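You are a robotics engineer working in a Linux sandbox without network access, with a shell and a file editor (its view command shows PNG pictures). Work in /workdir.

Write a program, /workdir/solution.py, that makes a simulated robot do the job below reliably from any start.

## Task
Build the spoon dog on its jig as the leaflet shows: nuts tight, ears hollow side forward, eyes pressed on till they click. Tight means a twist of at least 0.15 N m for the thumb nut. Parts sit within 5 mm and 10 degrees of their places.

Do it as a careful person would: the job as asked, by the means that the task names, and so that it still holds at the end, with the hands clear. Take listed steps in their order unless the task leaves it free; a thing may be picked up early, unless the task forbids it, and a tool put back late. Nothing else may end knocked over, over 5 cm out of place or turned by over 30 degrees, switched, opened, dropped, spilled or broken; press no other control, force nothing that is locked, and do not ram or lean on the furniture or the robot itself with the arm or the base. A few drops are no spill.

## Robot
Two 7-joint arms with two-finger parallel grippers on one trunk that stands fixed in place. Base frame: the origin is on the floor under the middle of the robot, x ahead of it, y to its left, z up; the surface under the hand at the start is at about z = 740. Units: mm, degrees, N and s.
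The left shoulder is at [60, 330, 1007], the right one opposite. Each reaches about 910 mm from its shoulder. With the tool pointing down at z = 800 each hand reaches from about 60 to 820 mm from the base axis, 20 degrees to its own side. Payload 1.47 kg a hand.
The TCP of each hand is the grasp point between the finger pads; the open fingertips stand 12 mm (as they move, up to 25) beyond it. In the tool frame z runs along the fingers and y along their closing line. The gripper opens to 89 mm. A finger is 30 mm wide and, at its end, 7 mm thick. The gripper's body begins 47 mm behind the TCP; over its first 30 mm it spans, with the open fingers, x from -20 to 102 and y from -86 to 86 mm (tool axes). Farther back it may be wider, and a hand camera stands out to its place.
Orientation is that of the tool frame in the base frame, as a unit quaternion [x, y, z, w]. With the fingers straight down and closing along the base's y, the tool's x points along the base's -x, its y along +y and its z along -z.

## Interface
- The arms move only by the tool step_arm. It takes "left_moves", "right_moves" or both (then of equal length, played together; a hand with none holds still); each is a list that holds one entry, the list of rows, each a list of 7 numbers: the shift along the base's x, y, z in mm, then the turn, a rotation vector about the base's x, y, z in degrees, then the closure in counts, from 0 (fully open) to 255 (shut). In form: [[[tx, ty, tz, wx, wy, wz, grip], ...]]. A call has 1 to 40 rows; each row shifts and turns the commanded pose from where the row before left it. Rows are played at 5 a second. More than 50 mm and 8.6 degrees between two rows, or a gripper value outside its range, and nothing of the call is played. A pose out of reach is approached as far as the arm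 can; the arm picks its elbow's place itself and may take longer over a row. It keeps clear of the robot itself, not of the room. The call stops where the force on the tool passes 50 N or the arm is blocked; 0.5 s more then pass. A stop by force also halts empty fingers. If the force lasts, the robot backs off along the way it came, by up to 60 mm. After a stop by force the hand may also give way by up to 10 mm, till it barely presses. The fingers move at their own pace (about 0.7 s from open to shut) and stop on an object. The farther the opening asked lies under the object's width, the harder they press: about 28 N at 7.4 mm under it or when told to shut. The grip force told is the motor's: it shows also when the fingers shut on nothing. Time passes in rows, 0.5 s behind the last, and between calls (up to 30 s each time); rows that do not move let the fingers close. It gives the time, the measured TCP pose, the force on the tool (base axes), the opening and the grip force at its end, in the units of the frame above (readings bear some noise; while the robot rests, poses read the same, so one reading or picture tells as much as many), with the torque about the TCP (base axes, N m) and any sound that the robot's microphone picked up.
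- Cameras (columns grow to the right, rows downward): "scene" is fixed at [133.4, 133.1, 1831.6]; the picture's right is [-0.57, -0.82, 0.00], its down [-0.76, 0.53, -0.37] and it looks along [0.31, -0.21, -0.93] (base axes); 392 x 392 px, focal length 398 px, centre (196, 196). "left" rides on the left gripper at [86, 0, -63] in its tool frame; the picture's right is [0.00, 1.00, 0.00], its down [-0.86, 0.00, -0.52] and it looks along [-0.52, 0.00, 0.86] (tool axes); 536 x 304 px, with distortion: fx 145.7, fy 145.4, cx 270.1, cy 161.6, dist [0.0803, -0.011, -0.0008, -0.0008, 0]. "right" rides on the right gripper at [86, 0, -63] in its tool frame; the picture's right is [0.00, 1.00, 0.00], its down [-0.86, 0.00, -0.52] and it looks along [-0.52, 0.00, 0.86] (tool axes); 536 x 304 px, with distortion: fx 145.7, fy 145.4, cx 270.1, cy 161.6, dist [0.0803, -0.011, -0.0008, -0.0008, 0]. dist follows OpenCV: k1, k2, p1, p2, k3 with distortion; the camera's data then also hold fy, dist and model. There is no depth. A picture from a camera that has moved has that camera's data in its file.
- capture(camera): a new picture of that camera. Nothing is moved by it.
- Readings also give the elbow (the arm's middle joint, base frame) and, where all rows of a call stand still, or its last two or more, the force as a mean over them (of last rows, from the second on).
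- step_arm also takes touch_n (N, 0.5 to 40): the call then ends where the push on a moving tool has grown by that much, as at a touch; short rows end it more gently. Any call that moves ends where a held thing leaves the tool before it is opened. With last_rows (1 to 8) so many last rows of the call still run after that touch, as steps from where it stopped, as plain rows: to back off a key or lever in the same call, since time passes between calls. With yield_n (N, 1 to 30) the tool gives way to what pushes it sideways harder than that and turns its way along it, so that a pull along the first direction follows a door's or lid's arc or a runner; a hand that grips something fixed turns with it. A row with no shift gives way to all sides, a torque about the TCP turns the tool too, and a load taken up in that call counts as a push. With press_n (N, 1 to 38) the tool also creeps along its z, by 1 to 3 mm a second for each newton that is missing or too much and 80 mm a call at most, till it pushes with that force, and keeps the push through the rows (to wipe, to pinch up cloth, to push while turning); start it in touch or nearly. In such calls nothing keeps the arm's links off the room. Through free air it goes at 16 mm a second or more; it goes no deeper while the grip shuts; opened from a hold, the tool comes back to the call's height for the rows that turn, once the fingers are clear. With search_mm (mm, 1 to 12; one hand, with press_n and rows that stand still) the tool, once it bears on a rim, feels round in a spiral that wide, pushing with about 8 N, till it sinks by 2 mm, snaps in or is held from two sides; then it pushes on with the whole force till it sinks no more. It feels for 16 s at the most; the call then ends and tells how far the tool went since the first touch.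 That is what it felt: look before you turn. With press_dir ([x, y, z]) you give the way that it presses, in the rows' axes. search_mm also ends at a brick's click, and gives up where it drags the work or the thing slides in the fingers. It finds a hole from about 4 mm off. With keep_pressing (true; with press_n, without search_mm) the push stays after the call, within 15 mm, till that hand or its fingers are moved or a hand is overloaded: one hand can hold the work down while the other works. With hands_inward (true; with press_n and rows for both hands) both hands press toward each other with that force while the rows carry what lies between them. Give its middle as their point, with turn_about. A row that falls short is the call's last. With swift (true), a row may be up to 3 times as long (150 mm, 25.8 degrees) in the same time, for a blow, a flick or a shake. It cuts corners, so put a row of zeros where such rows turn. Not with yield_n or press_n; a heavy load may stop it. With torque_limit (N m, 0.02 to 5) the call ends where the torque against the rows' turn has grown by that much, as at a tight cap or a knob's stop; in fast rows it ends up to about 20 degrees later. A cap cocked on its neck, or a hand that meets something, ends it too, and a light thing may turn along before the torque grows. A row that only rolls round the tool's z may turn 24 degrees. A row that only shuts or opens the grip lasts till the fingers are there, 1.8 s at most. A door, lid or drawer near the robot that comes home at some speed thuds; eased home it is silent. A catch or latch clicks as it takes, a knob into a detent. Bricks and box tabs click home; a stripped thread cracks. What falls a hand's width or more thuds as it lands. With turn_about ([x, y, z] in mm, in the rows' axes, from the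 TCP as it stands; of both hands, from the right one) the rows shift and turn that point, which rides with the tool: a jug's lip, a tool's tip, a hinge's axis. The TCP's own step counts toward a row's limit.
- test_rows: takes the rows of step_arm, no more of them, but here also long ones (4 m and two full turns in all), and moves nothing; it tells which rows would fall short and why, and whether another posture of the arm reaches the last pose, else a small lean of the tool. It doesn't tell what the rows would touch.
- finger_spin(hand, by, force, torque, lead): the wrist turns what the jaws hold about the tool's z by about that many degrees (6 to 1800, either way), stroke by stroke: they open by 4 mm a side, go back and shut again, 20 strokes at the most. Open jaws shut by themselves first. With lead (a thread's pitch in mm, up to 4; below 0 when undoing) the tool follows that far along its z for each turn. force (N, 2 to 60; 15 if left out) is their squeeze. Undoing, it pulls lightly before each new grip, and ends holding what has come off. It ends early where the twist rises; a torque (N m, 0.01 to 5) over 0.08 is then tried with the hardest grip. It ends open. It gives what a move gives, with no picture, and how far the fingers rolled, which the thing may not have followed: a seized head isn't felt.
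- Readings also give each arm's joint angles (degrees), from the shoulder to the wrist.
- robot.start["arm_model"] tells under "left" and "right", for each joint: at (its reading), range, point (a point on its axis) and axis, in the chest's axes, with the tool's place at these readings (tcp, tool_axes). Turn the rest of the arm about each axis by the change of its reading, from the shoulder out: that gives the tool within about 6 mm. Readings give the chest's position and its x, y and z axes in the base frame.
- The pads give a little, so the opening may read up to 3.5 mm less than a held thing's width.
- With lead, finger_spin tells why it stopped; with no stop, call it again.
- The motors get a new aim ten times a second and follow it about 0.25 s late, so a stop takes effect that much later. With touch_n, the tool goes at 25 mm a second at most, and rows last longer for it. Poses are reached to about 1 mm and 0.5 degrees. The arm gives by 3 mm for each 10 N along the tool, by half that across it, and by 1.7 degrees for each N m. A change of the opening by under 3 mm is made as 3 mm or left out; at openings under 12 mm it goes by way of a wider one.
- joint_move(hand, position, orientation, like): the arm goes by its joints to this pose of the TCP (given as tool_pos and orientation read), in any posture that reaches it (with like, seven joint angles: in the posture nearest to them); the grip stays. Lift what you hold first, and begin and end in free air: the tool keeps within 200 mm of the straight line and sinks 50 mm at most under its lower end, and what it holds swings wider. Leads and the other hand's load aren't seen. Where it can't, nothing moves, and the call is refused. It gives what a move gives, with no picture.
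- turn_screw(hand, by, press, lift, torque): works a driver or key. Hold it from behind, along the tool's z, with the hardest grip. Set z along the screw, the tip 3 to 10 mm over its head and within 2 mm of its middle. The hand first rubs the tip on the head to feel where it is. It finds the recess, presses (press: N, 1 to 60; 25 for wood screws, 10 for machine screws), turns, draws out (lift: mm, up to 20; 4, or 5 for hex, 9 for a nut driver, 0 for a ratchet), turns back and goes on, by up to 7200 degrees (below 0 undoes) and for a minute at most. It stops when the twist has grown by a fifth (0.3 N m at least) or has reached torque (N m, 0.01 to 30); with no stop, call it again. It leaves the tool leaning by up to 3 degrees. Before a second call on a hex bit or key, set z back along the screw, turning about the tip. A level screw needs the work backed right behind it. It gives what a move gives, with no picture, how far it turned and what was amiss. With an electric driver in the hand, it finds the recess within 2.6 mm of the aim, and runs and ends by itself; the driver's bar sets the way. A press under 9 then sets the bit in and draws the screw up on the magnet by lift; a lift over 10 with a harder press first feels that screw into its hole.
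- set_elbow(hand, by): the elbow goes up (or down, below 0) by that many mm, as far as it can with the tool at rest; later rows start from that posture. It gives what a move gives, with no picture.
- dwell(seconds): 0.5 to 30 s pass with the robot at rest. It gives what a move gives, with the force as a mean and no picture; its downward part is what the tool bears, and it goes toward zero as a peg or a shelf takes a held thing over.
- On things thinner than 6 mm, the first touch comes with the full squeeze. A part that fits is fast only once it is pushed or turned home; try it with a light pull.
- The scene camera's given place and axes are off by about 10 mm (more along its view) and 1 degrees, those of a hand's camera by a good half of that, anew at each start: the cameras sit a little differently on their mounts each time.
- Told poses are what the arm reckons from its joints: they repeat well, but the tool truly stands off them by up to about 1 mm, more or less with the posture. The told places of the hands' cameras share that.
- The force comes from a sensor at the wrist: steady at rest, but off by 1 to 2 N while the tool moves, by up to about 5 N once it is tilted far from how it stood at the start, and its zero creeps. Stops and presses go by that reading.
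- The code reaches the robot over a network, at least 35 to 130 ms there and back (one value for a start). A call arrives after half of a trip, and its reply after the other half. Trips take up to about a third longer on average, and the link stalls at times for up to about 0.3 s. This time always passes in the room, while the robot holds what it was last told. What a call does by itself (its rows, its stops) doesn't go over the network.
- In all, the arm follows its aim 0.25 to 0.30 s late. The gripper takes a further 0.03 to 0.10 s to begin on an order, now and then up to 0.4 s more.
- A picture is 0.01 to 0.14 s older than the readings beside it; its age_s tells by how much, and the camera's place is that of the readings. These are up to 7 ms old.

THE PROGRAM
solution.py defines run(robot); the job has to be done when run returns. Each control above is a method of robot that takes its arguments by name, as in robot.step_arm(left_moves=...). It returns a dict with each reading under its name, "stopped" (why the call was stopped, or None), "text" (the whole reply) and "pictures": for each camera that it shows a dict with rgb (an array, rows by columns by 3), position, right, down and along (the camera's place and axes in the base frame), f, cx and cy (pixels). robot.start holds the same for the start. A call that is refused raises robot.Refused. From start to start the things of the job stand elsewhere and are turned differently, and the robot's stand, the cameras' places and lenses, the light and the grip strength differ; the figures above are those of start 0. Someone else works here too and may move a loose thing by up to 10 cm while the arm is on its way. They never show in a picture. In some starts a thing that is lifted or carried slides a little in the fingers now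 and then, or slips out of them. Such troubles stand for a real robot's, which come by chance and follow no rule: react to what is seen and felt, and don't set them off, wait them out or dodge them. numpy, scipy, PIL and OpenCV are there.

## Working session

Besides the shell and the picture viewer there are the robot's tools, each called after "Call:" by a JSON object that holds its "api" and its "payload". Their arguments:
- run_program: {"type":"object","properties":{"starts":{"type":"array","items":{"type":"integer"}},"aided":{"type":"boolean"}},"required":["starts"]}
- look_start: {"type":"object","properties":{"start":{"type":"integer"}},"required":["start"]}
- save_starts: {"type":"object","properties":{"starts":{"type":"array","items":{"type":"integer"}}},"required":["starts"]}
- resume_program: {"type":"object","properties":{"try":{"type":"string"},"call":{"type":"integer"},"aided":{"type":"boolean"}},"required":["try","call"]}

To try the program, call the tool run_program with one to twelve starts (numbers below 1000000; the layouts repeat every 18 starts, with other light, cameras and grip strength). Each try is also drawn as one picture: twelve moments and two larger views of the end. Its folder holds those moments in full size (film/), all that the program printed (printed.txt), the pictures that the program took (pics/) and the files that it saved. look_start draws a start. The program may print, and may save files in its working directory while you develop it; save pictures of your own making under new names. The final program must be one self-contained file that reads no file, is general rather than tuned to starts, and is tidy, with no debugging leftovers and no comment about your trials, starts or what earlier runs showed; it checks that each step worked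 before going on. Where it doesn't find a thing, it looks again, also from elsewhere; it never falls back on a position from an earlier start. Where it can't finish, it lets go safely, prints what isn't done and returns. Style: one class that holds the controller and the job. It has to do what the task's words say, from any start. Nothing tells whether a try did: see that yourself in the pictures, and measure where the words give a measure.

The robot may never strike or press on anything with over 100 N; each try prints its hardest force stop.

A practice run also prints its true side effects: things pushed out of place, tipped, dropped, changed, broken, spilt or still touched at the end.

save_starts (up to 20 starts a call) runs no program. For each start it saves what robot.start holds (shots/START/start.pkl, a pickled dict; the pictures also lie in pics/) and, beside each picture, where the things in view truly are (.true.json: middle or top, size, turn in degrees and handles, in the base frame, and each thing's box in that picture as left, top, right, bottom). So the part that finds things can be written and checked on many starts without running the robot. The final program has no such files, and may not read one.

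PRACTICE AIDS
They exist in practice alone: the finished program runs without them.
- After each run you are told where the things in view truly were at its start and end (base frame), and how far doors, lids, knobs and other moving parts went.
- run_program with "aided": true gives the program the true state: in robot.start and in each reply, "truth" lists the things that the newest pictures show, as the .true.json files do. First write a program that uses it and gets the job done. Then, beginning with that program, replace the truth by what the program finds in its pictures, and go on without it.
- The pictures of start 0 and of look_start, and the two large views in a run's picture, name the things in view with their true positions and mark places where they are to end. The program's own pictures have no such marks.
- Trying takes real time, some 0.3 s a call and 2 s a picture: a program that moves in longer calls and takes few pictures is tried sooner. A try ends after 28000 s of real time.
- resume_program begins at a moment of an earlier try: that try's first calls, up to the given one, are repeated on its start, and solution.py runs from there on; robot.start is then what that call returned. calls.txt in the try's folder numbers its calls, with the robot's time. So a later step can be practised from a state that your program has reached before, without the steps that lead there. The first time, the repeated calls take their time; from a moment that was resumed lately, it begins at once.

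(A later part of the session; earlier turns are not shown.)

```bash
cd /workdir; export OPENBLAS_NUM_THREADS=1 OMP_NUM_THREADS=1; sed -n 284,348p src/h_robot.py; grep -n "def floor_under" -A14 src/*.py; grep -n "def on_slab" -A8 src/*.py;  ./cl 044_start75 795 808 left; ./cl 044_start75 868 873 left; cat tmp/r3.py; cat ck.py
```

```text
        steps = [int((np.abs(b - a) * [3, 3, 2, 2, 1.3, 1.3, 0.8]).max() / 3) + 1 for a, b in zip(stops, stops[1:])]
        joints = np.vstack([np.linspace(a, b, count + 1) for a, b, count in zip(stops, stops[1:], steps)])
        tools = forward(self.arms[hand], joints)[0]
        along = np.concatenate([[0], np.cumsum(norm(np.diff(tools[:, :3, 3], axis=0)))])
        return Record(stops=stops, joints=joints, tools=tools, along=along)

    def can_follow(self, hand, tools):
        """Whether the arm, in the postures that it would pick itself, can take the tool through the poses."""
        ways = (rows_along([self.tool(hand), *tools], self.grip[hand], 20 * 1.3 ** n, 8 * 1.3 ** n) for n in range(16))
        try:
            answer = self.call("test_rows", **{hand + "_moves": [next(rows for rows in ways if len(rows) <= 40)]})
        except Trouble:
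            return False
        if "fall short" in answer["text"]:  # note
            self.note("would fall short", answer["text"][:230])  # note
        if "no clear posture" in answer["text"]:
            raise Blocked(f"out of the {hand} hand's reach")
        return "fall short" not in answer["text"]

    def route(self, hand, goal, slack, by_rows=True):
        """A clear path to a posture, which may be tighter than wished by `slack` mm. A load is carried low and away
        from the table's rim."""
        paths = (self.path_through(hand, stops) for stops in self.detours(hand, self.joints(hand), goal))
        if self.held[hand]:
            load = apply(self.held[hand].in_hand, self.held[hand].middle[None])

            def risk(path):
                return fall_risk(apply(path.tools[1:], load)[:, 0], self.jig) @ np.diff(path.along)

            paths = itertools.chain(sorted(itertools.islice(paths, 48), key=risk), paths)
        best, most = None, -slack
        for number, path in enumerate(paths):
            clear = np.minimum(self.tool_room(hand, path.tools), self.link_room(hand, path.joints) + 12)
            wanted = np.minimum(clear[0] + 0.15 * path.along, clear[-1] + 0.15 * (path.along[-1] - path.along))
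            spare = (clear - wanted.clip(None, 20)).min()
            if spare > most and (spare > -1.5 or clear.min() > min(4, clear[0] - 1, clear[-1] - 1)):
                if not by_rows or self.can_follow(hand, path.tools):
                    best, most, path.clear = path, spare, clear
            if best and most > -1.5 - 0.2 * max(0, number - 24):
                break
        self.note("route", hand, number, most if best else "none")
        if not best:
            raise Blocked(f"no clear way for the {hand} hand")
        return best

    def follow(self, hand, goal, target, rest=1, slack=np.inf):
        """Takes the tool to the pose of a posture by a clear way, feeling along where that is tight."""
        path = self.route(hand, goal, slack)
        tools, self.trail[hand] = path.tools, self.trail[hand][-2:] + [path.stops]
        off_start, off_end = self.tool(hand)[:3, 3] - tools[0, :3, 3], target[:3, 3] - tools[-1, :3, 3]
        tools[:, :3, 3] += np.linspace(off_start, off_end, len(tools))
        tools[-1], tight = target, maximum_filter(path.clear < 8, 7)
        for stretch in np.split(np.arange(len(tools)), np.flatnonzero(np.diff(tight)) + 1):
            if tight[stretch[0]]:
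                self.note("tight", hand, path.clear[stretch].min(), path.along[stretch[[0, -1]]], path.along[-1])
                self.line(hand, *tools[stretch], stride=6.0, rest=rest, touch_n=12)
            else:
                self.line(hand, *tools[stretch], stride=24.0 if self.held[hand] else 42.0, rest=rest)

    def wound(self, hand):
        """Whether the arm, which picks its own posture, has wound itself far from the one that the plans give it."""
        joints = np.array(self.readings[hand + "_joint angles"])
        planned = inverse(self.arms[hand], self.tool(hand)[None])[0][0]
        return np.abs(planned - joints)[:6].max() > 75 or abs(joints[0]) + abs(joints[2]) > 180

src/f_find.py:254:def floor_under(points, things, margin=-3.0):
src/f_find.py-255-    """The height of the table, or of a slab on it, under points. Beyond the table's edge things may hang lower."""
src/f_find.py-256-    height = np.full(points.shape[:-1], TABLE)
src/f_find.py-257-    for thing in sorted(things, key=lambda thing: thing.kind is not JIG):
src/f_find.py-258-        if thing.kind is JIG:
src/f_find.py-259-            height[~on_table(points, thing, -6.0)] -= 50
src/f_find.py-260-        if thing.slab:
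src/f_find.py-261-            height[on_slab(points, thing, margin)] = thing.pose[2, 3]
src/f_find.py-262-    return height
src/f_find.py-263-
src/f_find.py-264-
src/f_find.py-265-def rough_poses(kind, volume, things, count, swing):
src/f_find.py-266-    """The poses in which a shape, lying on the floor, fills most of what the pictures agree on. With `swing`,
src/f_find.py-267-    also the best of them turned about its foot, which may be all that showed against the table."""
src/f_find.py-268-    share = volume.share[kind.colour]
src/f_find.py:124:def on_slab(points, thing, margin=0.0):
src/f_find.py-125-    (x0, x1), (y0, y1) = thing.slab
src/f_find.py-126-    x, y, _ = np.moveaxis(apply(inv(thing.pose), points), -1, 0)
src/f_find.py-127-    return (x > x0 + margin) & (x < x1 - margin) & (y > y0 + margin) & (y < y1 - margin)
src/f_find.py-128-
src/f_find.py-129-
src/f_find.py-130-def nearest_pictures(pictures, body, count):
src/f_find.py-131-    """The pictures that show most of a body."""
src/f_find.py-132-    points = apply(body.pose, body.points[::len(body.points) // 30 + 1])
795 step_arm {} " tool_pos: [639.2, 182.0, 980.9] ft_force: [1.1, -0.8, 0.5] finger_gap: 6.8
796 step_arm {} " tool_pos: [639.0, 179.1, 963.5] ft_force: [0.8, -0.6, 0.4] finger_gap: 6.8
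797 step_arm {} " tool_pos: [639.0, 179.1, 963.4] ft_force: [1.0, -0.8, 0.6] finger_gap: 6.8
798 step_arm {'touch_n': 3.0} " tool_pos: [638.7, 179.5, 960.1] ft_force: [1.3, -0.6, 0.3] finger_gap: 6.8 stopped in row 7 (left hand): the force on the tool changed by as much as was asked; the commanded pose now lies on the row's line, as far along as the tool got"

799 step_arm {} " tool_pos: [639.5, 178.8, 963.8] ft_force: [1.5, -0.9, 0.2] finger_gap: 6.8
800 step_arm {'touch_n': 3.0} " tool_pos: [639.7, 179.0, 961.1] ft_force: [1.5, -0.5, 1.1] finger_gap: 6.8 stopped in row 7 (left hand): the force on the tool changed by as much as was asked; the commanded pose now lies on the row's line, as far along as the tool got"

801 step_arm {} " tool_pos: [637.7, 180.4, 962.9] ft_force: [1.6, -0.9, 0.4] finger_gap: 6.8
802 step_arm {'touch_n': 3.0} " tool_pos: [637.7, 179.8, 950.6] ft_force: [0.9, -0.4, 0.5] finger_gap: 6.8
803 step_arm {'touch_n': 3} " tool_pos: [637.3, 179.6, 949.0] ft_force: [1.5, -0.8, 1.3] finger_gap: 6.8 stopped in row 5 (left hand): the force on the tool changed by as much as was asked; the commanded pose now lies on the row's line, as far along as the tool got"

804 step_arm {'touch_n': 4} " tool_pos: [637.4, 179.6, 948.9] ft_force: [1.5, -0.9, 1.1] finger_gap: 6.8 stopped in row 5 (left hand): the force on the tool changed by as much as was asked; the commanded pose now lies on the row's line, as far along as the tool got"

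805 step_arm {} " tool_pos: [637.3, 179.6, 948.8] ft_force: [1.2, -0.7, 0.7] finger_gap: 14.8
806 step_arm {} " tool_pos: [629.6, 178.6, 982.2] ft_force: [1.5, -0.6, 0.7] finger_gap: 14.8 heard: thud"

807 step_arm {} " tool_pos: [580.2, 135.1, 994.9] ft_force: [0.9, -0.5, 0.7] finger_gap: 14.8
868 step_arm {} " tool_pos: [705.4, 116.7, 779.6] ft_force: [1.1, 0.0, 0.4] finger_gap: 14.0
870 step_arm {} " tool_pos: [705.9, 116.7, 774.5] ft_force: [1.5, 0.5, 0.4] finger_gap: 14.0
871 step_arm {'touch_n': 3.0} " tool_pos: [705.9, 116.6, 773.5] ft_force: [1.7, 0.3, -0.2] finger_gap: 14.0
872 step_arm {} " tool_pos: [705.9, 116.6, 773.5] ft_force: [1.4, 0.1, 0.0] finger_gap: 0.0
873 step_arm {} " tool_pos: [706.0, 116.9, 772.4] ft_force: [1.1, 0.2, -0.1] finger_gap: 14.0
from ck import *
import sys,time
d=load(sys.argv[1]); step=d.step
th=d.loose(KINDS[sys.argv[2]])[int(sys.argv[3])]
g=grasps_of(th.kind)
print(len(g.cost))
tools=(th.pose@th.likes)[None]@g.tool[:,None]
W=np.repeat(g.width,len(th.likes)); C=np.repeat(g.cost,len(th.likes)); tools=tools.reshape(-1,4,4)
for hand in HANDS:
    s=d.strain(hand,tools); ok=np.flatnonzero(np.isfinite(s)&(angle(tools[:,:3,2],-Z)<70))
    res={}
    for t in d.things:
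        if t is th or norm(middle_of(t)-middle_of(th))>400: continue
        pts=around(apply(t.pose,t.points),middle_of(th))
        c=np.full(len(ok),25.)
        for w in np.unique(W):
            m=W[ok]==w; c[m]=hand_clearance(tools[ok][m],opening(w),pts)
        res[t.name+str(id(t))[-3:]]=c
    c=np.full(len(ok),25.)
    for w in np.unique(W):
        m=W[ok]==w; c[m]=d.above_floor(tools[ok][m],hand_points(opening(w)))+1
    res['floor']=c
    A=np.array(list(res.values())); names=list(res)
    o=np.argsort(-A.min(0))[:7]
    for k in o:
        T=tools[ok[k]]; aw=d.posture_cost(hand,np.array([T,T@shift(0,0,-30)]),thinned(d.obstacles(hand,th,False),12.))[0]
        print(hand,round(A[:,k].min(),1),names[A[:,k].argmin()],'w',W[ok[k]],'x',fmt(T[:3,0]),'z',fmt(T[:3,2]),'aw',aw,inverse(d.arms[hand],T[None])[1])
from harness import *
import os
def load(path):
    path=os.path.abspath(path); os.chdir('/workdir/tmp')
    d=Dev(Record(start={}),path); os.chdir('/workdir'); d.checkpoint=lambda:None
    d.step=next((s for s in d.steps if not s.thing),None)
    return d
def wstr(w): return '%s %s c%.1f w%.1f tip%s z%s y%s'%(w.hand[0],w.then,w.cost,w.width,fmt(apply(w.tool,finger_tip(w.width)*Z)),fmt(w.tool[:3,2]),fmt(w.tool[:3,1]))
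def pic(run,i):
    p=pickle.load(open(f'/workdir/runs/{run}/p/{i}.pkl','rb')); p.load=p.load.astype(float); return p
def world(p): return [make_thing(KINDS[n],T) for n,T in p.world]
```

```bash
cd /workdir; cat src/d_models.py
```

```text
# ---------------------------------------------------------------- the things

TABLE = 740.0
TABLE_TOP = ((-258.0, 335.0), (-488.0, 462.0))  # from the jig, in the base's axes
TALLEST_PART = 112.0
PLATE = ((-121.1, 147.2), (-64.5, 64.5))
FOOT_MARKS = [(x, y) for x in (-35.1, 75.0) for y in (-31.0, 31.0)]
SHOULDER, HIP, NECK = 0.0, 100.0, -54.0
POST_TOP = 87.4
STEEL, BRASS, BLACK = range(3)  # copper counts as brass
SPINS = [turn(Z, degrees) for degrees in range(0, 360, 15)]


def resting_poses(points, likes, leaning):
    """The poses in which a shape may come to lie on the plane z = 0: upright, then the lowest first."""
    hull = ConvexHull(points)
    corners, ups = points[hull.simplices] - points.mean(0), -hull.equations[:, :3]
    heights, facets = -(ups * corners[:, 0]).sum(1), np.arange(len(ups))
    shares = -(np.linalg.pinv(corners.transpose(0, 2, 1)) @ ups[..., None])[..., 0]
    onto = np.where(shares.min(1) > -1e-6, facets, hull.neighbors[facets, shares.argmin(1)])
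    for _ in range(10):
        onto = onto[onto]
    chance = np.abs(np.linalg.det(corners)) / norm(corners.mean(1)) ** 3
    chosen = [Z]
    for facet in sorted(set(onto), key=lambda facet: heights[facet]):
        like = likes[:, :3, :3] @ ups[facet]
        if angle(like[:, None], np.array(chosen)).min() > 13 \
                and chance[angle(like[:, None], ups[onto]).min(0) < 13].sum() > 0.02 * chance.sum():
            chosen.append(ups[facet])
    turns = [pose(Rotation.align_vectors(Z, up)[0].as_matrix()) for up in chosen[:7]] + list(leaning)
    return [shift(0, 0, -apply(T, points)[:, 2].min()) @ T for T in turns]


def make_kind(name, mesh, spacing=2.5, slab=None, grips=(), likes=(np.eye(4),), colour=STEEL, leaning=()):
    """What all things of one shape share. A slab is the extent of a level top that things may stand on;
    `likes` are the poses in which the shape looks the same."""
    points, likes = scatter(mesh, spacing), np.array(likes)
    middle = (points.min(0) + points.max(0)) / 2
    radius = np.sqrt(((points - middle) ** 2).sum(1).mean())
    if slab:
        points = points[(points[:, 2] > 1) | (points[:, 0] < slab[0][0] - 1) | (points[:, 0] > slab[0][1] + 1)]
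    return Record(name=name, mesh=mesh, points=points, middle=middle, radius=radius, slab=slab, grips=grips,
                  likes=likes, colour=colour, rests=resting_poses(points, likes, leaning) if grips else [])


def make_thing(kind, T):
    return Record(**vars(kind), kind=kind, pose=T.copy(), placed=False, racked=False, examined=False, score=0.5,
                  misses=0)


def middle_of(thing):
    return apply(thing.pose, thing.middle)


def grip(start, end, closing, width, cost=0.0):
    """A line midway between two faces that the pads can close on."""
    return Record(line=np.linspace(start, end, 9), closing=unit(closing), width=width, cost=cost)


def chamfered_ring(outer, inner, z, chamfer=0.7):
    return lathe([(inner, z[0]), (outer, z[0]), (outer, z[1]), (inner + 2 * chamfer, z[1]), (inner, z[1] - chamfer)],
                 closed=True)


def chamfered_socket(outer, inner, z, x=0.0, y=0.0, chamfer=0.8):
    mouth = np.add(inner, 2 * chamfer)
    return block([(*inner, z[0]), (*outer, z[0]), (*outer, z[1]), (*mouth, z[1]), (*inner, z[1] - chamfer)], x, y, True)


def jig_kind():
    marks = [paint(circle(48) * [35.1, 19.6, 0] + [x, y, 0]) for x, y in FOOT_MARKS]
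    posts = [tube(14.9, 9.0, (0, POST_TOP), x) for x in (SHOULDER, HIP)] + [lathe([(11.8, 0), (11.8, 118.0)], -97.0)]
    guides = [lathe([(9, 0), (9, 3), (3, 7)], x, y) for x in (-31, 79) for y in (-58, 58)]
    guides += [block([(12, 18, 0), (12, 18, 3), (8, 13, 7)], x) for x in (-31, 79)]
    tabs = [box(ends, (-11, 11), (-12, -8)) for ends in ((-139, -121.3), (147.4, 165))]
    return make_kind("jig", join(box(*PLATE, (-12, 0)), *marks, *posts, *guides, *tabs), 3.0, PLATE)


def leaflet_kind():
    side = np.array([[-2, 0, 0], [158, 0, 256], [200, 0, 0]])
    return make_kind("leaflet", loft([side - 211 * Y, side + 211 * Y]), 9.0)


def spoon_board_kind():
    top = ((-137.0, 137.0), (-140.0, 140.0))
    rests = [box((63, 75), (-6, 6), (0, 16)), box((1.5, 10.5), (-12, 12), (0, 16)), box((0, 44), (-101, -89), (0, 20)),
             tube(15, 8, (0, 12), -1, 95), tube(15, 8, (0, 12), 99, 95), lathe([(10, 0), (10, 45)], -96, 95)]
    return make_kind("spoon board", join(box(*top, (-10, 0)), *rests), 3.0, top)


def fittings_board_kind():
    top = ((-130.0, 130.0), (-60.0, 60.0))
    rests = [socket((6, 9.5), (4, 7.5), (0, 11), x, 30) for x in (-100, -50, 0)]
    rests += [box((x - 2.5, x + 2.5), (19, 41), (0, 6)) for x in (60, 105)]
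    return make_kind("fittings board", join(box(*top, (-10, 0)), *rests), 2.5, top)


def spine_kind():
    neck = [(-47.6, 0, 36.6, 6.5), (-40.8, 0, 31.1, 4.3), (-35.5, 0, 17.3, 4.1), (-32.1, 0, 12.3, 4.0),
            (-24.2, 0, 5.7, 3.9), (-17.3, 0, 3.1, 4.4), (-5.9, 0, 3.0, 5.6)]
    back = [(6, 0, 2.7, 6.5), (28, 0, 1.4, 7.6), (50, 0, 0.9, 8.8), (73, 0, 1.5, 10.8), (95, 0, 2.9, 12.7),
            (128.2, 0, 3.2, 10.1)]
    stud = [(6.4, -9.9), (7.9, -9.1), (7.9, 0), (18, 0), (18, 6), (5.8, 6), (5.8, 25.3), (5.6, 36), (3.6, 37)]
    mesh = join(moved(shift(-95.3, 0, 42) @ turn(X, 180), bowl(70.8, 41.0, 11.4)), strip(neck, 2.6), strip(back, 2.4),
                lathe(stud, SHOULDER), lathe(stud, HIP), lathe([(17, 36), (17, 42)], NECK),
                block([(6.1, 6.1, 42), (6.1, 6.1, 56.7)], NECK), lathe([(5.6, 56.7), (5.6, 66.2), (3.6, 67.2)], NECK),
                chamfered_socket((6.5, 10.1), (3.7, 8.2), (5, 17.7), 122.0))
    grips = [grip((x - 12, 0, 1.2), (x + 12, 0, 1.2), way, width, cost + far)
             for x, across, far in ((28, 9.5, 0.5), (50, 11.1, 2.0), (72, 12.8, 4.5))
             for way, width, cost in ((Y, across, 1.8), (Z, 3.0, 0.0))]
    grips += [grip((x, 0, 8), (x, 0, 24), way, 5.8, cost)
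              for x, cost in ((SHOULDER, 0.5), (HIP, 8.0)) for way in (X, Y)]
    grips += [grip((NECK, 0, 44), (NECK, 0, 56), way, 6.1, 2.0) for way in (X, Y)]
    grips += [grip((-96, 0, 41.5), (-82, 0, 41.5), Y, 41.0, 7.0)]
    return make_kind("spine", mesh, grips=grips, leaning=[turn(X, roll) for roll in (-95, -55, -30, 30, 55, 95)])


def leg_kind(hind, left):
    top = 110.0 if left else 102.0
    if hind:
        stem = [(10, 30.8, 1.8, 5.3), (23.3, 28.3, 22.8, 4.4), (7.6, 25.2, 50.5, 6.8), (-9.9, 22.5, 73.9, 11.4),
                (-0.9, 20.5, 93.3, 13.5), (0.1, 19.6, top - 0.4, 11.3)]
    else:
        stem = [(-1.9, 30.6, 2.4, 6.0), (5.7, 29.6, 11.2, 3.7), (2.7, 25.4, 48.5, 6.3), (0, 20.7, 90.5, 13.4),
                (0.1, 19.7, top - 0.4, 10.9)]
    foot = -24.6 if hind else -35.0
    mesh = join(moved(shift(foot, 31, 0), bowl(69.6, 40.0, 10.0)), strip(stem, 2.0),
                chamfered_ring(15.7, 6.9, (top - 8, top)), box((-2, 2), (7.5, 14.8), (top - 6.7, top - 1.1)))
    side = np.array([1, -1 if left else 1, 1])
    grips = [grip((0, 0, top - 7.5), (0, 0, top - 0.5), turn(Z, degrees)[:3, 0], 15.7, abs(degrees) / 40)
             for degrees in range(-45, 46, 15)]
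    lower, upper = (np.array(stem[at][:3]) * side for at in ((1, 3) if hind else (2, 3)))
    for share in (0.35, 0.7):
        ends = [lower + (upper - lower) * (share + off) for off in (-0.15, 0.15)]
        grips.append(grip(*ends, np.cross(upper - lower, Y), 2.4, 2.5))
    grips.append(grip(upper - 5 * Z, upper + 5 * Z, X, 13.4, 4.5))
    grips.append(grip((-6, 0, top - 4), (6, 0, top - 4), Z, 8.0, 2.0))
    grips.append(grip(side * (foot, 31, 1), side * (foot + 12, 31, 1), Y, 40.0, 4.0))
    name = f"{'left' if left else 'right'} {'hind' if hind else 'front'} leg"
    return make_kind(name, moved(np.diag([*side, 1.0]), mesh), grips=grips)


def spacer_kind():
    mesh = lathe([(7.8, 0), (18.2, 0), (18.2, 6), (7.8, 6), (7, 5.5), (7, 0.5)], closed=True)
    likes = SPINS + [spin @ shift(0, 0, 6) @ turn(X, 180) for spin in SPINS]
    return make_kind("spacer", mesh, 1.5, grips=[grip((0, 0, 0.5), (0, 0, 5.5), X, 18.0)], likes=likes)


def nut_kind():
    mesh = lathe([(7, 0), (13.9, 0), (13.9, 9), (23.2, 9), (23.2, 17), (21.1, 18), (7, 18)], closed=True)
    grips = [grip((0, 0, 9.5), (0, 0, 17), X, 23.0), grip((0, 0, 0.5), (0, 0, 8.5), X, 14.0, 0.5)]
    return make_kind("nut", mesh, 1.8, grips=grips, likes=SPINS, colour=BRASS)


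def tail_kind():
    stations = [(0, 0, 0, 6.0), (0.2, 0, 16, 6.0), (1.7, 0, 25.3, 4.2), (9.3, 0, 36.1, 5.3), (14.9, 0, 44.2, 7.1),
                (20.6, 0, 54.5, 11.4), (23.7, 0, 63.2, 13.6), (24.7, 0, 73.5, 13.7), (23.7, 0, 83.6, 6.1)]
    grips = [grip((24.2, 0, 65), (24.2, 0, 81), X, 2.6), grip((23.7, 0, 63), (24.7, 0, 74), Y, 13.7, 1.0),
             grip((0, 0, 4), (0, 0, 18), X, 2.2, 2.0), grip((7, 0, 33), (17, 0, 48), (0.82, 0, -0.57), 2.4, 2.0),
             grip((0, 0, 2), (0, 0, 15), Y, 6.0, 2.5)]
    return make_kind("tail", strip(stations, 2.0), 1.8, grips=grips)


def tongue_kind():
    mesh = join(moved(shift(-96.7, 0, 3.7) @ turn(X, 180), bowl(35.6, 21.9, 5.0)),
                chamfered_socket((12.7, 12.7), (6.8, 6.8), (0, 6.8)),
                strip([(-81, 0, 2.5, 4.8), (-45, 0, 1.9, 4.8), (-6, 0, 1.2, 5.4)], 1.8))
    grips = [grip((-5.5, 0, 2), (5.5, 0, 5), Y, 12.7), grip((0, -5, 3.4), (0, 5, 3.4), Z, 6.8, 2.0)]
    grips += [grip((x - 10, 0, 1.8), (x + 10, 0, 1.8), way, width, cost)
              for x, cost in ((-25, 3.2), (-60, 4.0)) for way, width in ((Y, 5.0), (Z, 2.0))]
    return make_kind("tongue", mesh, 1.8, grips=grips, colour=BRASS)


EYE_PINS = [(-47.5, side * 8.4, 7.7) for side in (-1, 1)]
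EAR_SOCKETS = [(-25.8, side * 15.3, 16.2) for side in (-1, 1)]


def skull_kind():
    pins = [lathe([(7.9, 2), (7.9, z), (3.9, z), (3.9, 11.5), (2.5, 12.2)], x, y) for x, y, z in EYE_PINS]
    sockets = [chamfered_socket((6.2, 10.1), (3.8, 8.0), (-3.4, z), x, y, 0.9) for x, y, z in EAR_SOCKETS]
    mesh = join(moved(shift(-43.5, 0, -4.7), bowl(71.3, 42.6, 11.8)), *pins, *sockets,
                chamfered_socket((12.7, 12.7), (6.9, 6.9), (0, 8.1)), box((-17.5, -6.3), (-3.2, 3.2), (2.0, 4.4)),
                lathe([(5, -3), (9.6, -0.7), (9.6, 2.9), (3.9, 5.5)], -76.2))
    grips = [grip((-4, 0, 1.5), (5.5, 0, 6.5), Y, 12.7), grip((-52, 0, -4), (-36, 0, -4), Y, 42.6, 2.5),
             grip((0, -5, 4), (0, 5, 4), Z, 8.1, 2.0)]
    return make_kind("skull", mesh, 2.0, grips=grips)


def eye_kind():
    dome = [(11.6 * np.cos(rise), 7.2 + 5.9 * np.sin(rise)) for rise in np.radians([0, 20, 40, 60, 80])]
    return make_kind("eye", lathe([(11.5, 0), *dome]), 1.3, grips=[grip((0, 0, 1), (0, 0, 7.5), X, 11.6)], likes=SPINS,
                     colour=BLACK)


def ear_kind():
    mesh = join(moved(shift(-1.6, 0, 36.1) @ turn(Y, 90), bowl(41.8, 25.8, 7.2, wall=0.8)),
                box((-1.1, 1.1), (-3.1, 3.1), (0, 17.1)))
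    grips = [grip((1.9, 0, 33), (1.9, 0, 43), X, 7.0), grip((-1.2, 0, 29), (-1.2, 0, 37), Y, 26.0, 2.0),
             grip((0, 0, 2), (0, 0, 13), X, 2.2, 3.0), grip((0, 0, 1), (0, 0, 12), Y, 6.2, 2.5)]
    return make_kind("ear", mesh, 1.6, grips=grips)


JIG, LEAFLET, SPOON_BOARD, FITTINGS_BOARD = jig_kind(), leaflet_kind(), spoon_board_kind(), fittings_board_kind()
SPINE, SPACER, NUT, TAIL, TONGUE = spine_kind(), spacer_kind(), nut_kind(), tail_kind(), tongue_kind()
SKULL, EYE, EAR = skull_kind(), eye_kind(), ear_kind()
LEGS = {(hind, left): leg_kind(hind, left) for left in (False, True) for hind in (False, True)}
STEADY = (NUT, EYE, SPACER, *LEGS.values())  # the parts that stand upright on a broad base

# Where the boards' rests hold their parts, and how these may lean there.
RACKS = [(SPOON_BOARD, TONGUE, shift(70, 0, 16), [-0.5]), (SPOON_BOARD, SKULL, shift(65.5, -95, 23), [0])]
RACKS += [(FITTINGS_BOARD, kind, shift(x, 30, 2.4), [6, 0, -6])
          for kind, x in ((TAIL, -0.5), (EAR, -50.3), (EAR, -100.3))]
RACKS += [(FITTINGS_BOARD, SPACER, shift(x, 30, 6.3), [0]) for x in (60, 105)]
```

```bash
cd /workdir; export OPENBLAS_NUM_THREADS=1 OMP_NUM_THREADS=1; cat tmp/r4.py; ./py tmp/r4.py 044_start75 ear 776 812; ./py tmp/r4.py 044_start75 skull 776 812;  grep -h "down \[" runs/0{33,35,40,44}_start*/log.txt | wc -l; for r in runs/0{33,35,40,44}_start*; do awk -v r=$r '/in after .* ear/{s=$0; getline; d=$0; while ((getline l)>0 && l ~ /down \[/) d=l; print substr(r,6), s, "|", d}' $r/log.txt; done | sed 's/\[[0-9]* p[0-9]*\]//g' | cut -c1-120 | tail -50
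```

```text
from ck import *
import sys
run=sys.argv[1]; name=sys.argv[2]
last=None
for i in range(int(sys.argv[3]),int(sys.argv[4])):
    try: p=pic(run,i)
    except Exception: continue
    ts=[t for t in (p.truth or []) if name in t['name']]
    s=' | '.join('%s %s %s'%(t['name'],t['centre'],(t['yaw'],t['tilt'])) for t in ts)
    if s and s!=last: print(i,p.hand,fmt(p.told[:3,3]),s); last=s
623
035_start57 [699 t1729 c139 p204]   in after 2 right ear [-0.9 -0.1 3.7] | [700 t1731 c139 p204]   down [-1.0 0.1 -0.3] 
035_start58 [1229 t3176 c465 p374]   in after 1 left ear [0.2 -0.1 3.1] | [1230 t3177 c465 p374]   down [0.3 -0.4 0.5] T
035_start58 [1403 t3541 c501 p430]   in after 1 right ear [-0.2 -0.2 3.2] | [1405 t3545 c501 p430]   down [-0.2 -0.2 1.8
035_start59 [777 t1994 c180 p223]   in after 1 left ear [0.2 0.2 3.6] | [778 t1996 c180 p223]   down [-0.5 0.5 -3.5] Fal
035_start59 [793 t2030 c182 p228]   in after 1 left ear [0.6 0.3 2.8] | [794 t2032 c182 p228]   down [0.8 0.4 -3.1] Fals
035_start59 [809 t2068 c184 p233]   in after 1 left ear [-0.6 -0.1 3.4] | [810 t2070 c184 p233]   down [0.1 -0.7 -3.8] F
035_start59 [825 t2105 c186 p238]   in after 1 left ear [-0.2 0.4 3.3] | [826 t2108 c186 p238]   down [0.2 0.0 -2.3] Fal
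035_start59 [880 t2222 c195 p258]   in after 1 left ear [-0.1 -0.2 3.2] | [881 t2224 c195 p258]   down [-0.3 0.2 0.3] Tr
035_start60 [799 t2006 c200 p230]   in after 2 left ear [-0.7 -0.4 3.5] | [800 t2008 c200 p230]   down [-0.9 -0.5 -0.3] 
035_start60 [836 t2071 c203 p240]   in after 3 right ear [1.2 0.8 3.5] | [837 t2074 c203 p240]   down [1.5 0.9 -0.1] Tru
040_start62 [847 t2146 c188 p243]   in after 1 left ear [-0.3 -0.2 3.6] | [848 t2148 c188 p243]   down [-0.3 -0.2 0.4] T
040_start62 [880 t2205 c192 p253]   in after 1 right ear [0.4 0.0 2.8] | [881 t2207 c192 p253]   down [0.5 -0.1 0.9] Tru
040_start64 [693 t1771 c130 p199]   in after 2 left ear [-1.0 -0.6 3.5] | [694 t1773 c130 p199]   down [-0.9 -0.6 -0.4] 
040_start64 [724 t1827 c133 p209]   in after 1 right ear [0.1 0.3 4.1] | [725 t1829 c133 p209]   down [0.1 0.2 0.3] True
040_start65 [726 t1950 c191 p196]   in after 3 left ear [-1.0 0.1 3.8] | [727 t1953 c191 p196]   down [-1.7 0.1 -1.5] Tr
040_start65 [760 t2013 c196 p206]   in after 1 right ear [0.4 0.0 3.2] | [761 t2015 c196 p206]   down [0.4 -0.3 -0.5] Tr
040_start66 [715 t1912 c209 p196]   in after 1 left ear [-0.0 0.3 4.6] | [716 t1914 c209 p196]   down [-0.0 -0.2 -0.4] T
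040_start66 [748 t1972 c213 p206]   in after 1 right ear [0.2 0.4 3.3] | [749 t1974 c213 p206]   down [0.4 0.4 0.1] True
040_start67 [769 t1995 c203 p205]   in after 3 left ear [-1.0 -0.5 4.5] | [770 t1998 c203 p205]   down [-0.6 -0.6 0.4] T
040_start67 [807 t2078 c210 p215]   in after 2 right ear [-0.7 -0.0 3.7] | [808 t2080 c210 p215]   down [-0.5 0.2 -0.3] 
040_start69 [676 t1764 c134 p190]   in after 1 left ear [-0.7 0.0 2.7] | [677 t1766 c134 p190]   down [-0.3 0.2 0.0] Tru
040_start69 [712 t1832 c138 p200]   in after 1 right ear [0.3 -0.0 4.6] | [713 t1835 c138 p200]   down [0.6 0.1 -0.3] Tr
040_start70 [695 t1810 c169 p193]   in after 4 left ear [-1.4 -0.3 3.6] | [696 t1811 c169 p193]   down [-1.3 -0.4 0.5] T
040_start70 [726 t1866 c174 p203]   in after 1 right ear [0.1 0.6 3.4] | [728 t1870 c174 p203]   down [0.4 0.6 1.6] True
040_start71 [851 t2082 c215 p229]   in after 4 left ear [-0.9 0.4 3.4] | [852 t2084 c215 p229]   down [-1.4 -0.0 0.3] Tr
040_start71 [888 t2148 c219 p239]   in after 4 right ear [0.3 1.0 4.6] | [889 t2151 c219 p239]   down [0.3 0.9 0.5] True
040_start72 [676 t1788 c157 p195]   in after 1 left ear [0.4 0.3 5.0] | [677 t1791 c157 p195]   down [0.4 0.4 -0.2] True
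040_start72 [713 t1856 c160 p205]   in after 4 right ear [-0.6 0.6 3.6] | [714 t1858 c160 p205]   down [-0.7 0.8 0.3] Tr
040_start73 [728 t1893 c173 p203]   in after 6 left ear [-0.7 0.6 3.9] | [729 t1895 c173 p203]   down [-0.7 0.6 0.5] Tru
040_start73 [764 t1959 c178 p213]   in after 3 right ear [-0.9 -0.5 3.1] | [765 t1961 c178 p213]   down [-1.0 -0.6 0.7] 
044_start74 [826 t2079 c207 p246]   in after 2 left ear [-0.7 0.2 3.7] | [827 t2082 c207 p246]   down [-0.2 0.1 -0.2] Tr
044_start74 [872 t2167 c212 p260]   in after 1 right ear [-0.2 0.2 3.3] | [873 t2169 c212 p260]   down [-0.3 0.1 -0.2] T
044_start75 [760 t1879 c152 p213]   in after 2 left ear [-0.9 -0.4 3.8] | [761 t1881 c152 p213]   down [-0.6 -0.4 0.2] T
044_start75 [802 t1959 c156 p223]   in after 3 right ear [-1.3 0.5 3.1] | [804 t1962 c156 p223]   down [-1.6 0.3 1.4] Tr
044_start76 [855 t2200 c199 p247]   in after 1 left ear [-0.2 0.4 4.0] | [856 t2202 c199 p247]   down [0.2 0.4 0.8] True
044_start76 [886 t2256 c202 p257]   in after 1 right ear [-0.1 -0.2 3.8] | [887 t2258 c202 p257]   down [0.4 -0.1 0.6] T
044_start77 [820 t2108 c171 p234]   in after 4 left ear [-1.5 0.8 3.5] | [822 t2111 c171 p234]   down [-1.7 0.6 1.7] Tru
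044_start77 [855 t2178 c178 p244]   in after 1 right ear [-0.0 -0.3 3.1] | [856 t2180 c178 p244]   down [0.1 -0.2 0.1] T
044_start80 [801 t1956 c149 p226]   in after 1 left ear [-0.4 -0.0 4.0] | [802 t1958 c149 p226]   down [-0.1 -0.2 0.1] T
044_start80 [832 t2010 c152 p236]   in after 1 right ear [0.2 0.1 4.1] | [833 t2012 c152 p236]   down [0.6 0.0 0.1] True
044_start81 [944 t2388 c252 p288]   in after 4 left ear [1.8 -0.5 3.1] | [945 t2390 c252 p288]   down [1.9 -0.3 -0.2] Tr
044_start81 [985 t2469 c256 p298]   in after 3 right ear [0.9 -1.1 4.0] | [986 t2471 c256 p298]   down [1.0 -0.8 -0.3] T
044_start82 [700 t1775 c123 p199]   in after 1 left ear [-0.1 -0.3 3.2] | [701 t1776 c123 p199]   down [0.1 -0.3 0.2] Tr
044_start82 [731 t1830 c126 p209]   in after 1 right ear [-0.2 -0.1 3.4] | [732 t1832 c126 p209]   down [-0.3 -0.1 0.5] 
044_start83 [717 t1913 c163 p196]   in after 1 left ear [0.1 0.2 3.9] | [719 t1916 c163 p196]   down [0.4 0.2 1.7] True 
044_start83 [757 t1985 c167 p206]   in after 3 right ear [1.3 0.4 3.5] | [758 t1987 c167 p206]   down [1.8 0.5 -0.4] Tru
044_start84 [750 t1937 c176 p209]   in after 1 left ear [0.6 0.3 3.7] | [751 t1939 c176 p209]   down [0.5 0.3 -1.1] True
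044_start84 [787 t2005 c180 p219]   in after 4 right ear [1.6 1.2 3.1] | [788 t2007 c180 p219]   down [1.5 0.5 -0.6] Tru
044_start85 [1050 t2748 c337 p313]   in after 1 left ear [-0.0 -0.1 3.8] | [1051 t2750 c337 p313]   down [0.2 -0.0 0.3] 
044_start85 [1088 t2824 c342 p323]   in after 1 right ear [-0.0 -0.0 4.3] | [1089 t2826 c342 p323]   down [0.1 -0.1 -1.1
```

```bash
cd /workdir; export OPENBLAS_NUM_THREADS=1 OMP_NUM_THREADS=1; ls runs/044_start75/p | sort -n | awk '$1+0>=215 && $1+0<=230' | tr '\n' ' '; ./py tmp/r4.py 044_start75 ear 216 228; ./py tmp/r4.py 044_start75 skull 216 228; cat tmp/v2.py; W=200 X="agree\|elbow\|route\|board" ./lg 044_start75 765 45
```

```text
215.pkl 216.pkl 217.pkl 218.pkl 219.pkl 220.pkl 221.pkl 222.pkl 223.pkl 224.pkl 225.pkl 226.pkl 227.pkl 228.pkl 229.pkl 230.pkl 216 left [440 -136 858] spoon ear [605.0, 179.0, 922.0] (-90.0, 4) | spoon ear [500.0, -176.0, 780.0] (-90.0, 6)
218 left [590 137 992] spoon ear [605.0, 179.0, 922.0] (-90.0, 4) | spoon ear [587.0, 137.0, 966.0] (-90.0, 4)
219 left [591 226 993] spoon ear [605.0, 179.0, 922.0] (-90.0, 4) | spoon ear [587.0, 226.0, 967.0] (-90.0, 4)
220 left [639 182 981] spoon ear [605.0, 179.0, 922.0] (-90.0, 4) | spoon ear [635.0, 182.0, 954.0] (-90.0, 3)
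221 right [518 183 933] spoon ear [605.0, 179.0, 922.0] (-90.0, 4) | spoon ear [636.0, 182.0, 955.0] (-90.0, 3)
223 left [580 135 995] spoon ear [605.0, 179.0, 922.0] (-90.0, 4) | spoon ear [717.0, 161.0, 743.0] (72.0, 81)
216 left [440 -136 858] spoon skull [620.0, 195.0, 895.0] (-90.0, 0)
223 left [580 135 995] spoon skull [621.0, 195.0, 895.0] (-90.0, 0)
# v2.py RUN x,y,z half zoom pics... : crops around a point (or 'held')
from ck import *
import cv2,sys
run=sys.argv[1]; half=int(sys.argv[3]); z=float(sys.argv[4]); ims=[]
for i in map(int,sys.argv[5:]):
    p=pic(run,i)
    im=np.ascontiguousarray(p.rgb[...,::-1]).copy()
    if sys.argv[2]=='held':
        name=list(p.held.values())[0][0]; T=max([T for n,T in p.world if n==name],key=lambda T:-min(norm((inv(p.told)@T)[:3,3]-h[1][:3,3]) for h in p.held.values())+T[2,3]*0.01)
        at=apply(T,KINDS[name].middle)
    else: at=np.array(sys.argv[2].split(','),float)
    s=project(p,at[None])[0].clip(0,[535,303]); w=half*4//3
    im=cv2.copyMakeBorder(im,half,half,w,w,0)[int(s[1]):int(s[1])+2*half,int(s[0]):int(s[0])+2*w]
    im=cv2.resize(im,None,fx=z,fy=z,interpolation=cv2.INTER_CUBIC)
    im=np.uint8(255*(im/255.)**0.7)
    cv2.putText(im,str(i),(5,20),0,0.7,(0,255,255),2)
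    ims.append(im)
while len(ims)%3: ims.append(ims[0]*0)
cv2.imwrite('tmp/v.png',np.vstack([np.hstack(ims[k:k+3]) for k in range(0,len(ims),3)]))
[767 p215] inspect left ear 0.65 142 [-0.5 -2.7 -0.9] [-0.1 4.4 0.8]
[767 p215] ===== right ear
[767 p215] way ear left mount 0.77 width 7.00 tip [1.9 8.8 32.1] z [0.0 0.3 -1.0] leans (15 15)
[773 p218] locate ear 0.63 was 0.60 [1.1 2.0 0.6 3.7 0.8 -0.1]
[775 p218] at grasp ear [0.4 -0.3 0.9]
[776 p218] closed 6.80 for 7.00 (1.20 -1.60 0.70)
[776 p218] lift 0 9.02 9.02 12.00
[777 p218] --- mount
[783 p221] align skull 0.61 506 [0.2 0.3 -2.3 0.2 1.7 -0.1]
[787 p222] watch [-8.2 0.1 5.7] 160.22 own [5.3 0.0 8.5]
[789 p223] watch [-6.7 -5.8 4.7] 161.90 own [5.3 0.0 8.5]
[789 p223] unwind right [565 122 930] [-17.9 48.2 65.1 116 -173 42.2 133]
[791 p223]   raised False [494 55.4 1070] [1.9 -8.4 39.7 128 -174 22.0 160]
[792 p223]   unwound [494 55.0 1070] [-11.8 12.8 62.5 142 17.3 -51.8 -40.7]
[795 p223] in hand ear 0 0 0.67 198 [0.5 -0.4 0.6] [0.5 0.9 -0.4]
[795 p223]    truth [0.9 0.6 -1.2] tilt 1.03 3
[798 p223]   peck [0.0 0.0] [-0.3 0.2 12.6]
[800 p223]   peck [1.0 -0.3] [0.7 -0.3 13.6]
[802 p223]   peck [-1.4 0.6] [-1.3 0.5 3.1]
[802 p223]   in after 3 right ear [-1.3 0.5 3.1]
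[803 p223]   down [-1.7 0.3 1.5] True (1.50 -0.80 1.30)
[804 p223]   down [-1.6 0.3 1.4] True (1.50 -0.90 1.10)
[806 p223] heard thud
[810 p225] inspect right ear 0.28 114 [-0.3 -2.8 2.4] [0.0 2.6 -3.8]
[816 p228] inspect right ear 0.28 284 [0.1 -0.0 6.2] [-1.3 -1.6 -0.8]
[824 p232] found ((ear 0.80 [717 162 743]))
[830 p235] closely ear 0.80 0.81 [717 161 743] up [-1.0 -0.0 0.1] moved 0.55
[830 p235]    truth [-0.1 0.2 0.4] tilt 82.15 81
[830 p235] TROUBLE the right ear has come off
[830 p235] nudge ear left 8.99 [-0.0 -54.0 0.0] z [-0.0 -0.4 -0.9] x [0.2 -0.9 0.4]
[837 p238] locate ear 0.83 was 0.81 [0.5 0.1 0.4 -0.3 -0.2 1.9]
[841 p238]   at start False [-0.1 1.1 -1.2]
[842 p238]   pushed [-0.1 -60.7 0.3] [1.3 -0.4 0.2]
[845 p238] TROUBLE the ear had to be pushed from where it lay
[853 p242] found ((ear 0.82 [726 142 748]))
[862 p245] closely ear 0.82 0.81 [726 143 743] up [-1.0 -0.0 0.1] moved 12.44
[862 p245]    truth [0.5 -0.0 0.4] tilt 81.98 81
[862 p245] way ear left pass 12.99 width 6.20 tip [-12.9 -0.3 -3.3] z [1.0 0.0 -0.1] leans (0)
[869 p248] locate ear 0.86 was 0.81 [-0.3 -0.1 -0.0 0.1 -0.0 1.5]
[871 p248] at grasp ear [0.1 -0.0 4.4]
[872 p248] closed 0.00 for 6.20 (1.40 0.10 0.00)
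[874 p248] TROUBLE the fingers didn't close on the ear
[874 p248] tight left -2.58 [0.0 58.3] 285.38
[883 p252] found ((ear 0.79 [726 142 748]))
[889 p255] closely ear 0.79 0.80 [726 143 743] up [-1.0 -0.0 0.1] moved 12.38
```

```bash
cd /workdir; export OPENBLAS_NUM_THREADS=1 OMP_NUM_THREADS=1; cat tmp/mock1.txt | tail -5; grep -n "TROUBLE\|=====\|nudge\|found" runs/044_start79/log.txt | cut -c1-260 | awk 'NR<8 || /eye/' | head -50; ls runs/044_start79/*.pkl | tr '\n' ' '
```

```text
6:[68 t103 c26 p26] found ((nut 0.70 [703 -204 749]) (left hind leg 0.70 [749 -115 795]) (nut 0.67 [376 53.0 749]) (right hind leg 0.67 [489 -71.0 791]) (nut 0.63 [363 106 749]) (spine 0.60 [454 170 791]) (right front leg 0.63 [586 -94.0 791]))
7:[68 t103 c35 p26] found ((eye 0.70 [295 -265 747]))
10:[86 t164 c46 p35] found ((left front leg 0.65 [500 -213 795]))
11:[86 t164 c56 p35] found ()
14:[107 t234 c72 p44] found ()
15:[107 t234 c72 p44] ===== spine
35:[142 t317 c79 p54] ===== right front leg
301:[593 t1650 c159 p174] ===== left eye
325:[631 t1730 c163 p184] ===== right eye
334:[687 t1840 c199 p209] found ((eye 0.41 [520 78.0 759]))
340:[701 t1909 c221 p215] TROUBLE no room for the fingers at the eye
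341:[701 t1909 c252 p215] nudge eye left 6.48 [36.0 0.0 0.0] z [0.0 0.7 -0.7] x [-1.0 0.0 -0.0]
346:[716 t1970 c256 p218] TROUBLE the eye had to be pushed from where it lay
358:[776 t2087 c286 p243] found ((eye 0.46 [526 82.0 759]))
364:[783 t2132 c324 p246] nudge eye left 4.18 [52.2 -14.0 0.0] z [0.0 0.7 -0.7] x [1.0 -0.0 0.0]
368:[798 t2194 c325 p249] TROUBLE the eye had to be pushed from where it lay
379:[859 t2332 c359 p274] found ((eye 0.46 [528 85.0 759]))
383:[867 t2392 c385 p277] nudge eye right 16.44 [4.5 7.8 0.0] z [-0.5 0.5 -0.7] x [0.7 0.7 -0.1]
387:[882 t2415 c385 p280] TROUBLE the eye had to be pushed from where it lay
416:[1038 t2789 c490 p348] found ((eye 0.36 [526 91.0 759]))
419:[1044 t2824 c515 p351] TROUBLE there is no way to bring the eye to its place
431:[1117 t3010 c566 p385] found ((eye 0.34 [528 91.0 759]))
435:[1123 t3044 c593 p388] TROUBLE there is no way to bring the eye to its place
449:[1196 t3234 c649 p422] found ((eye 0.32 [528 91.0 759]))
452:[1202 t3265 c678 p425] TROUBLE there is no way to bring the eye to its place
runs/044_start79/c1044.pkl runs/044_start79/c107.pkl runs/044_start79/c1123.pkl runs/044_start79/c118.pkl runs/044_start79/c1202.pkl runs/044_start79/c142.pkl runs/044_start79/c155.pkl runs/044_start79/c176.pkl runs/044_start79/c186.pkl runs/044_start79/c210.pkl runs/044_start79/c222.pkl runs/044_start79/c244.pkl runs/044_start79/c254.pkl runs/044_start79/c284.pkl runs/044_start79/c298.pkl runs/044_start79/c323.pkl runs/044_start79/c335.pkl runs/044_start79/c358.pkl runs/044_start79/c370.pkl runs/044_start79/c404.pkl runs/044_start79/c416.pkl runs/044_start79/c447.pkl runs/044_start79/c459.pkl runs/044_start79/c482.pkl runs/044_start79/c492.pkl runs/044_start79/c516.pkl runs/044_start79/c527.pkl runs/044_start79/c548.pkl runs/044_start79/c559.pkl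 runs/044_start79/c593.pkl runs/044_start79/c604.pkl runs/044_start79/c631.pkl runs/044_start79/c693.pkl runs/044_start79/c701.pkl runs/044_start79/c783.pkl runs/044_start79/c866.pkl 
```

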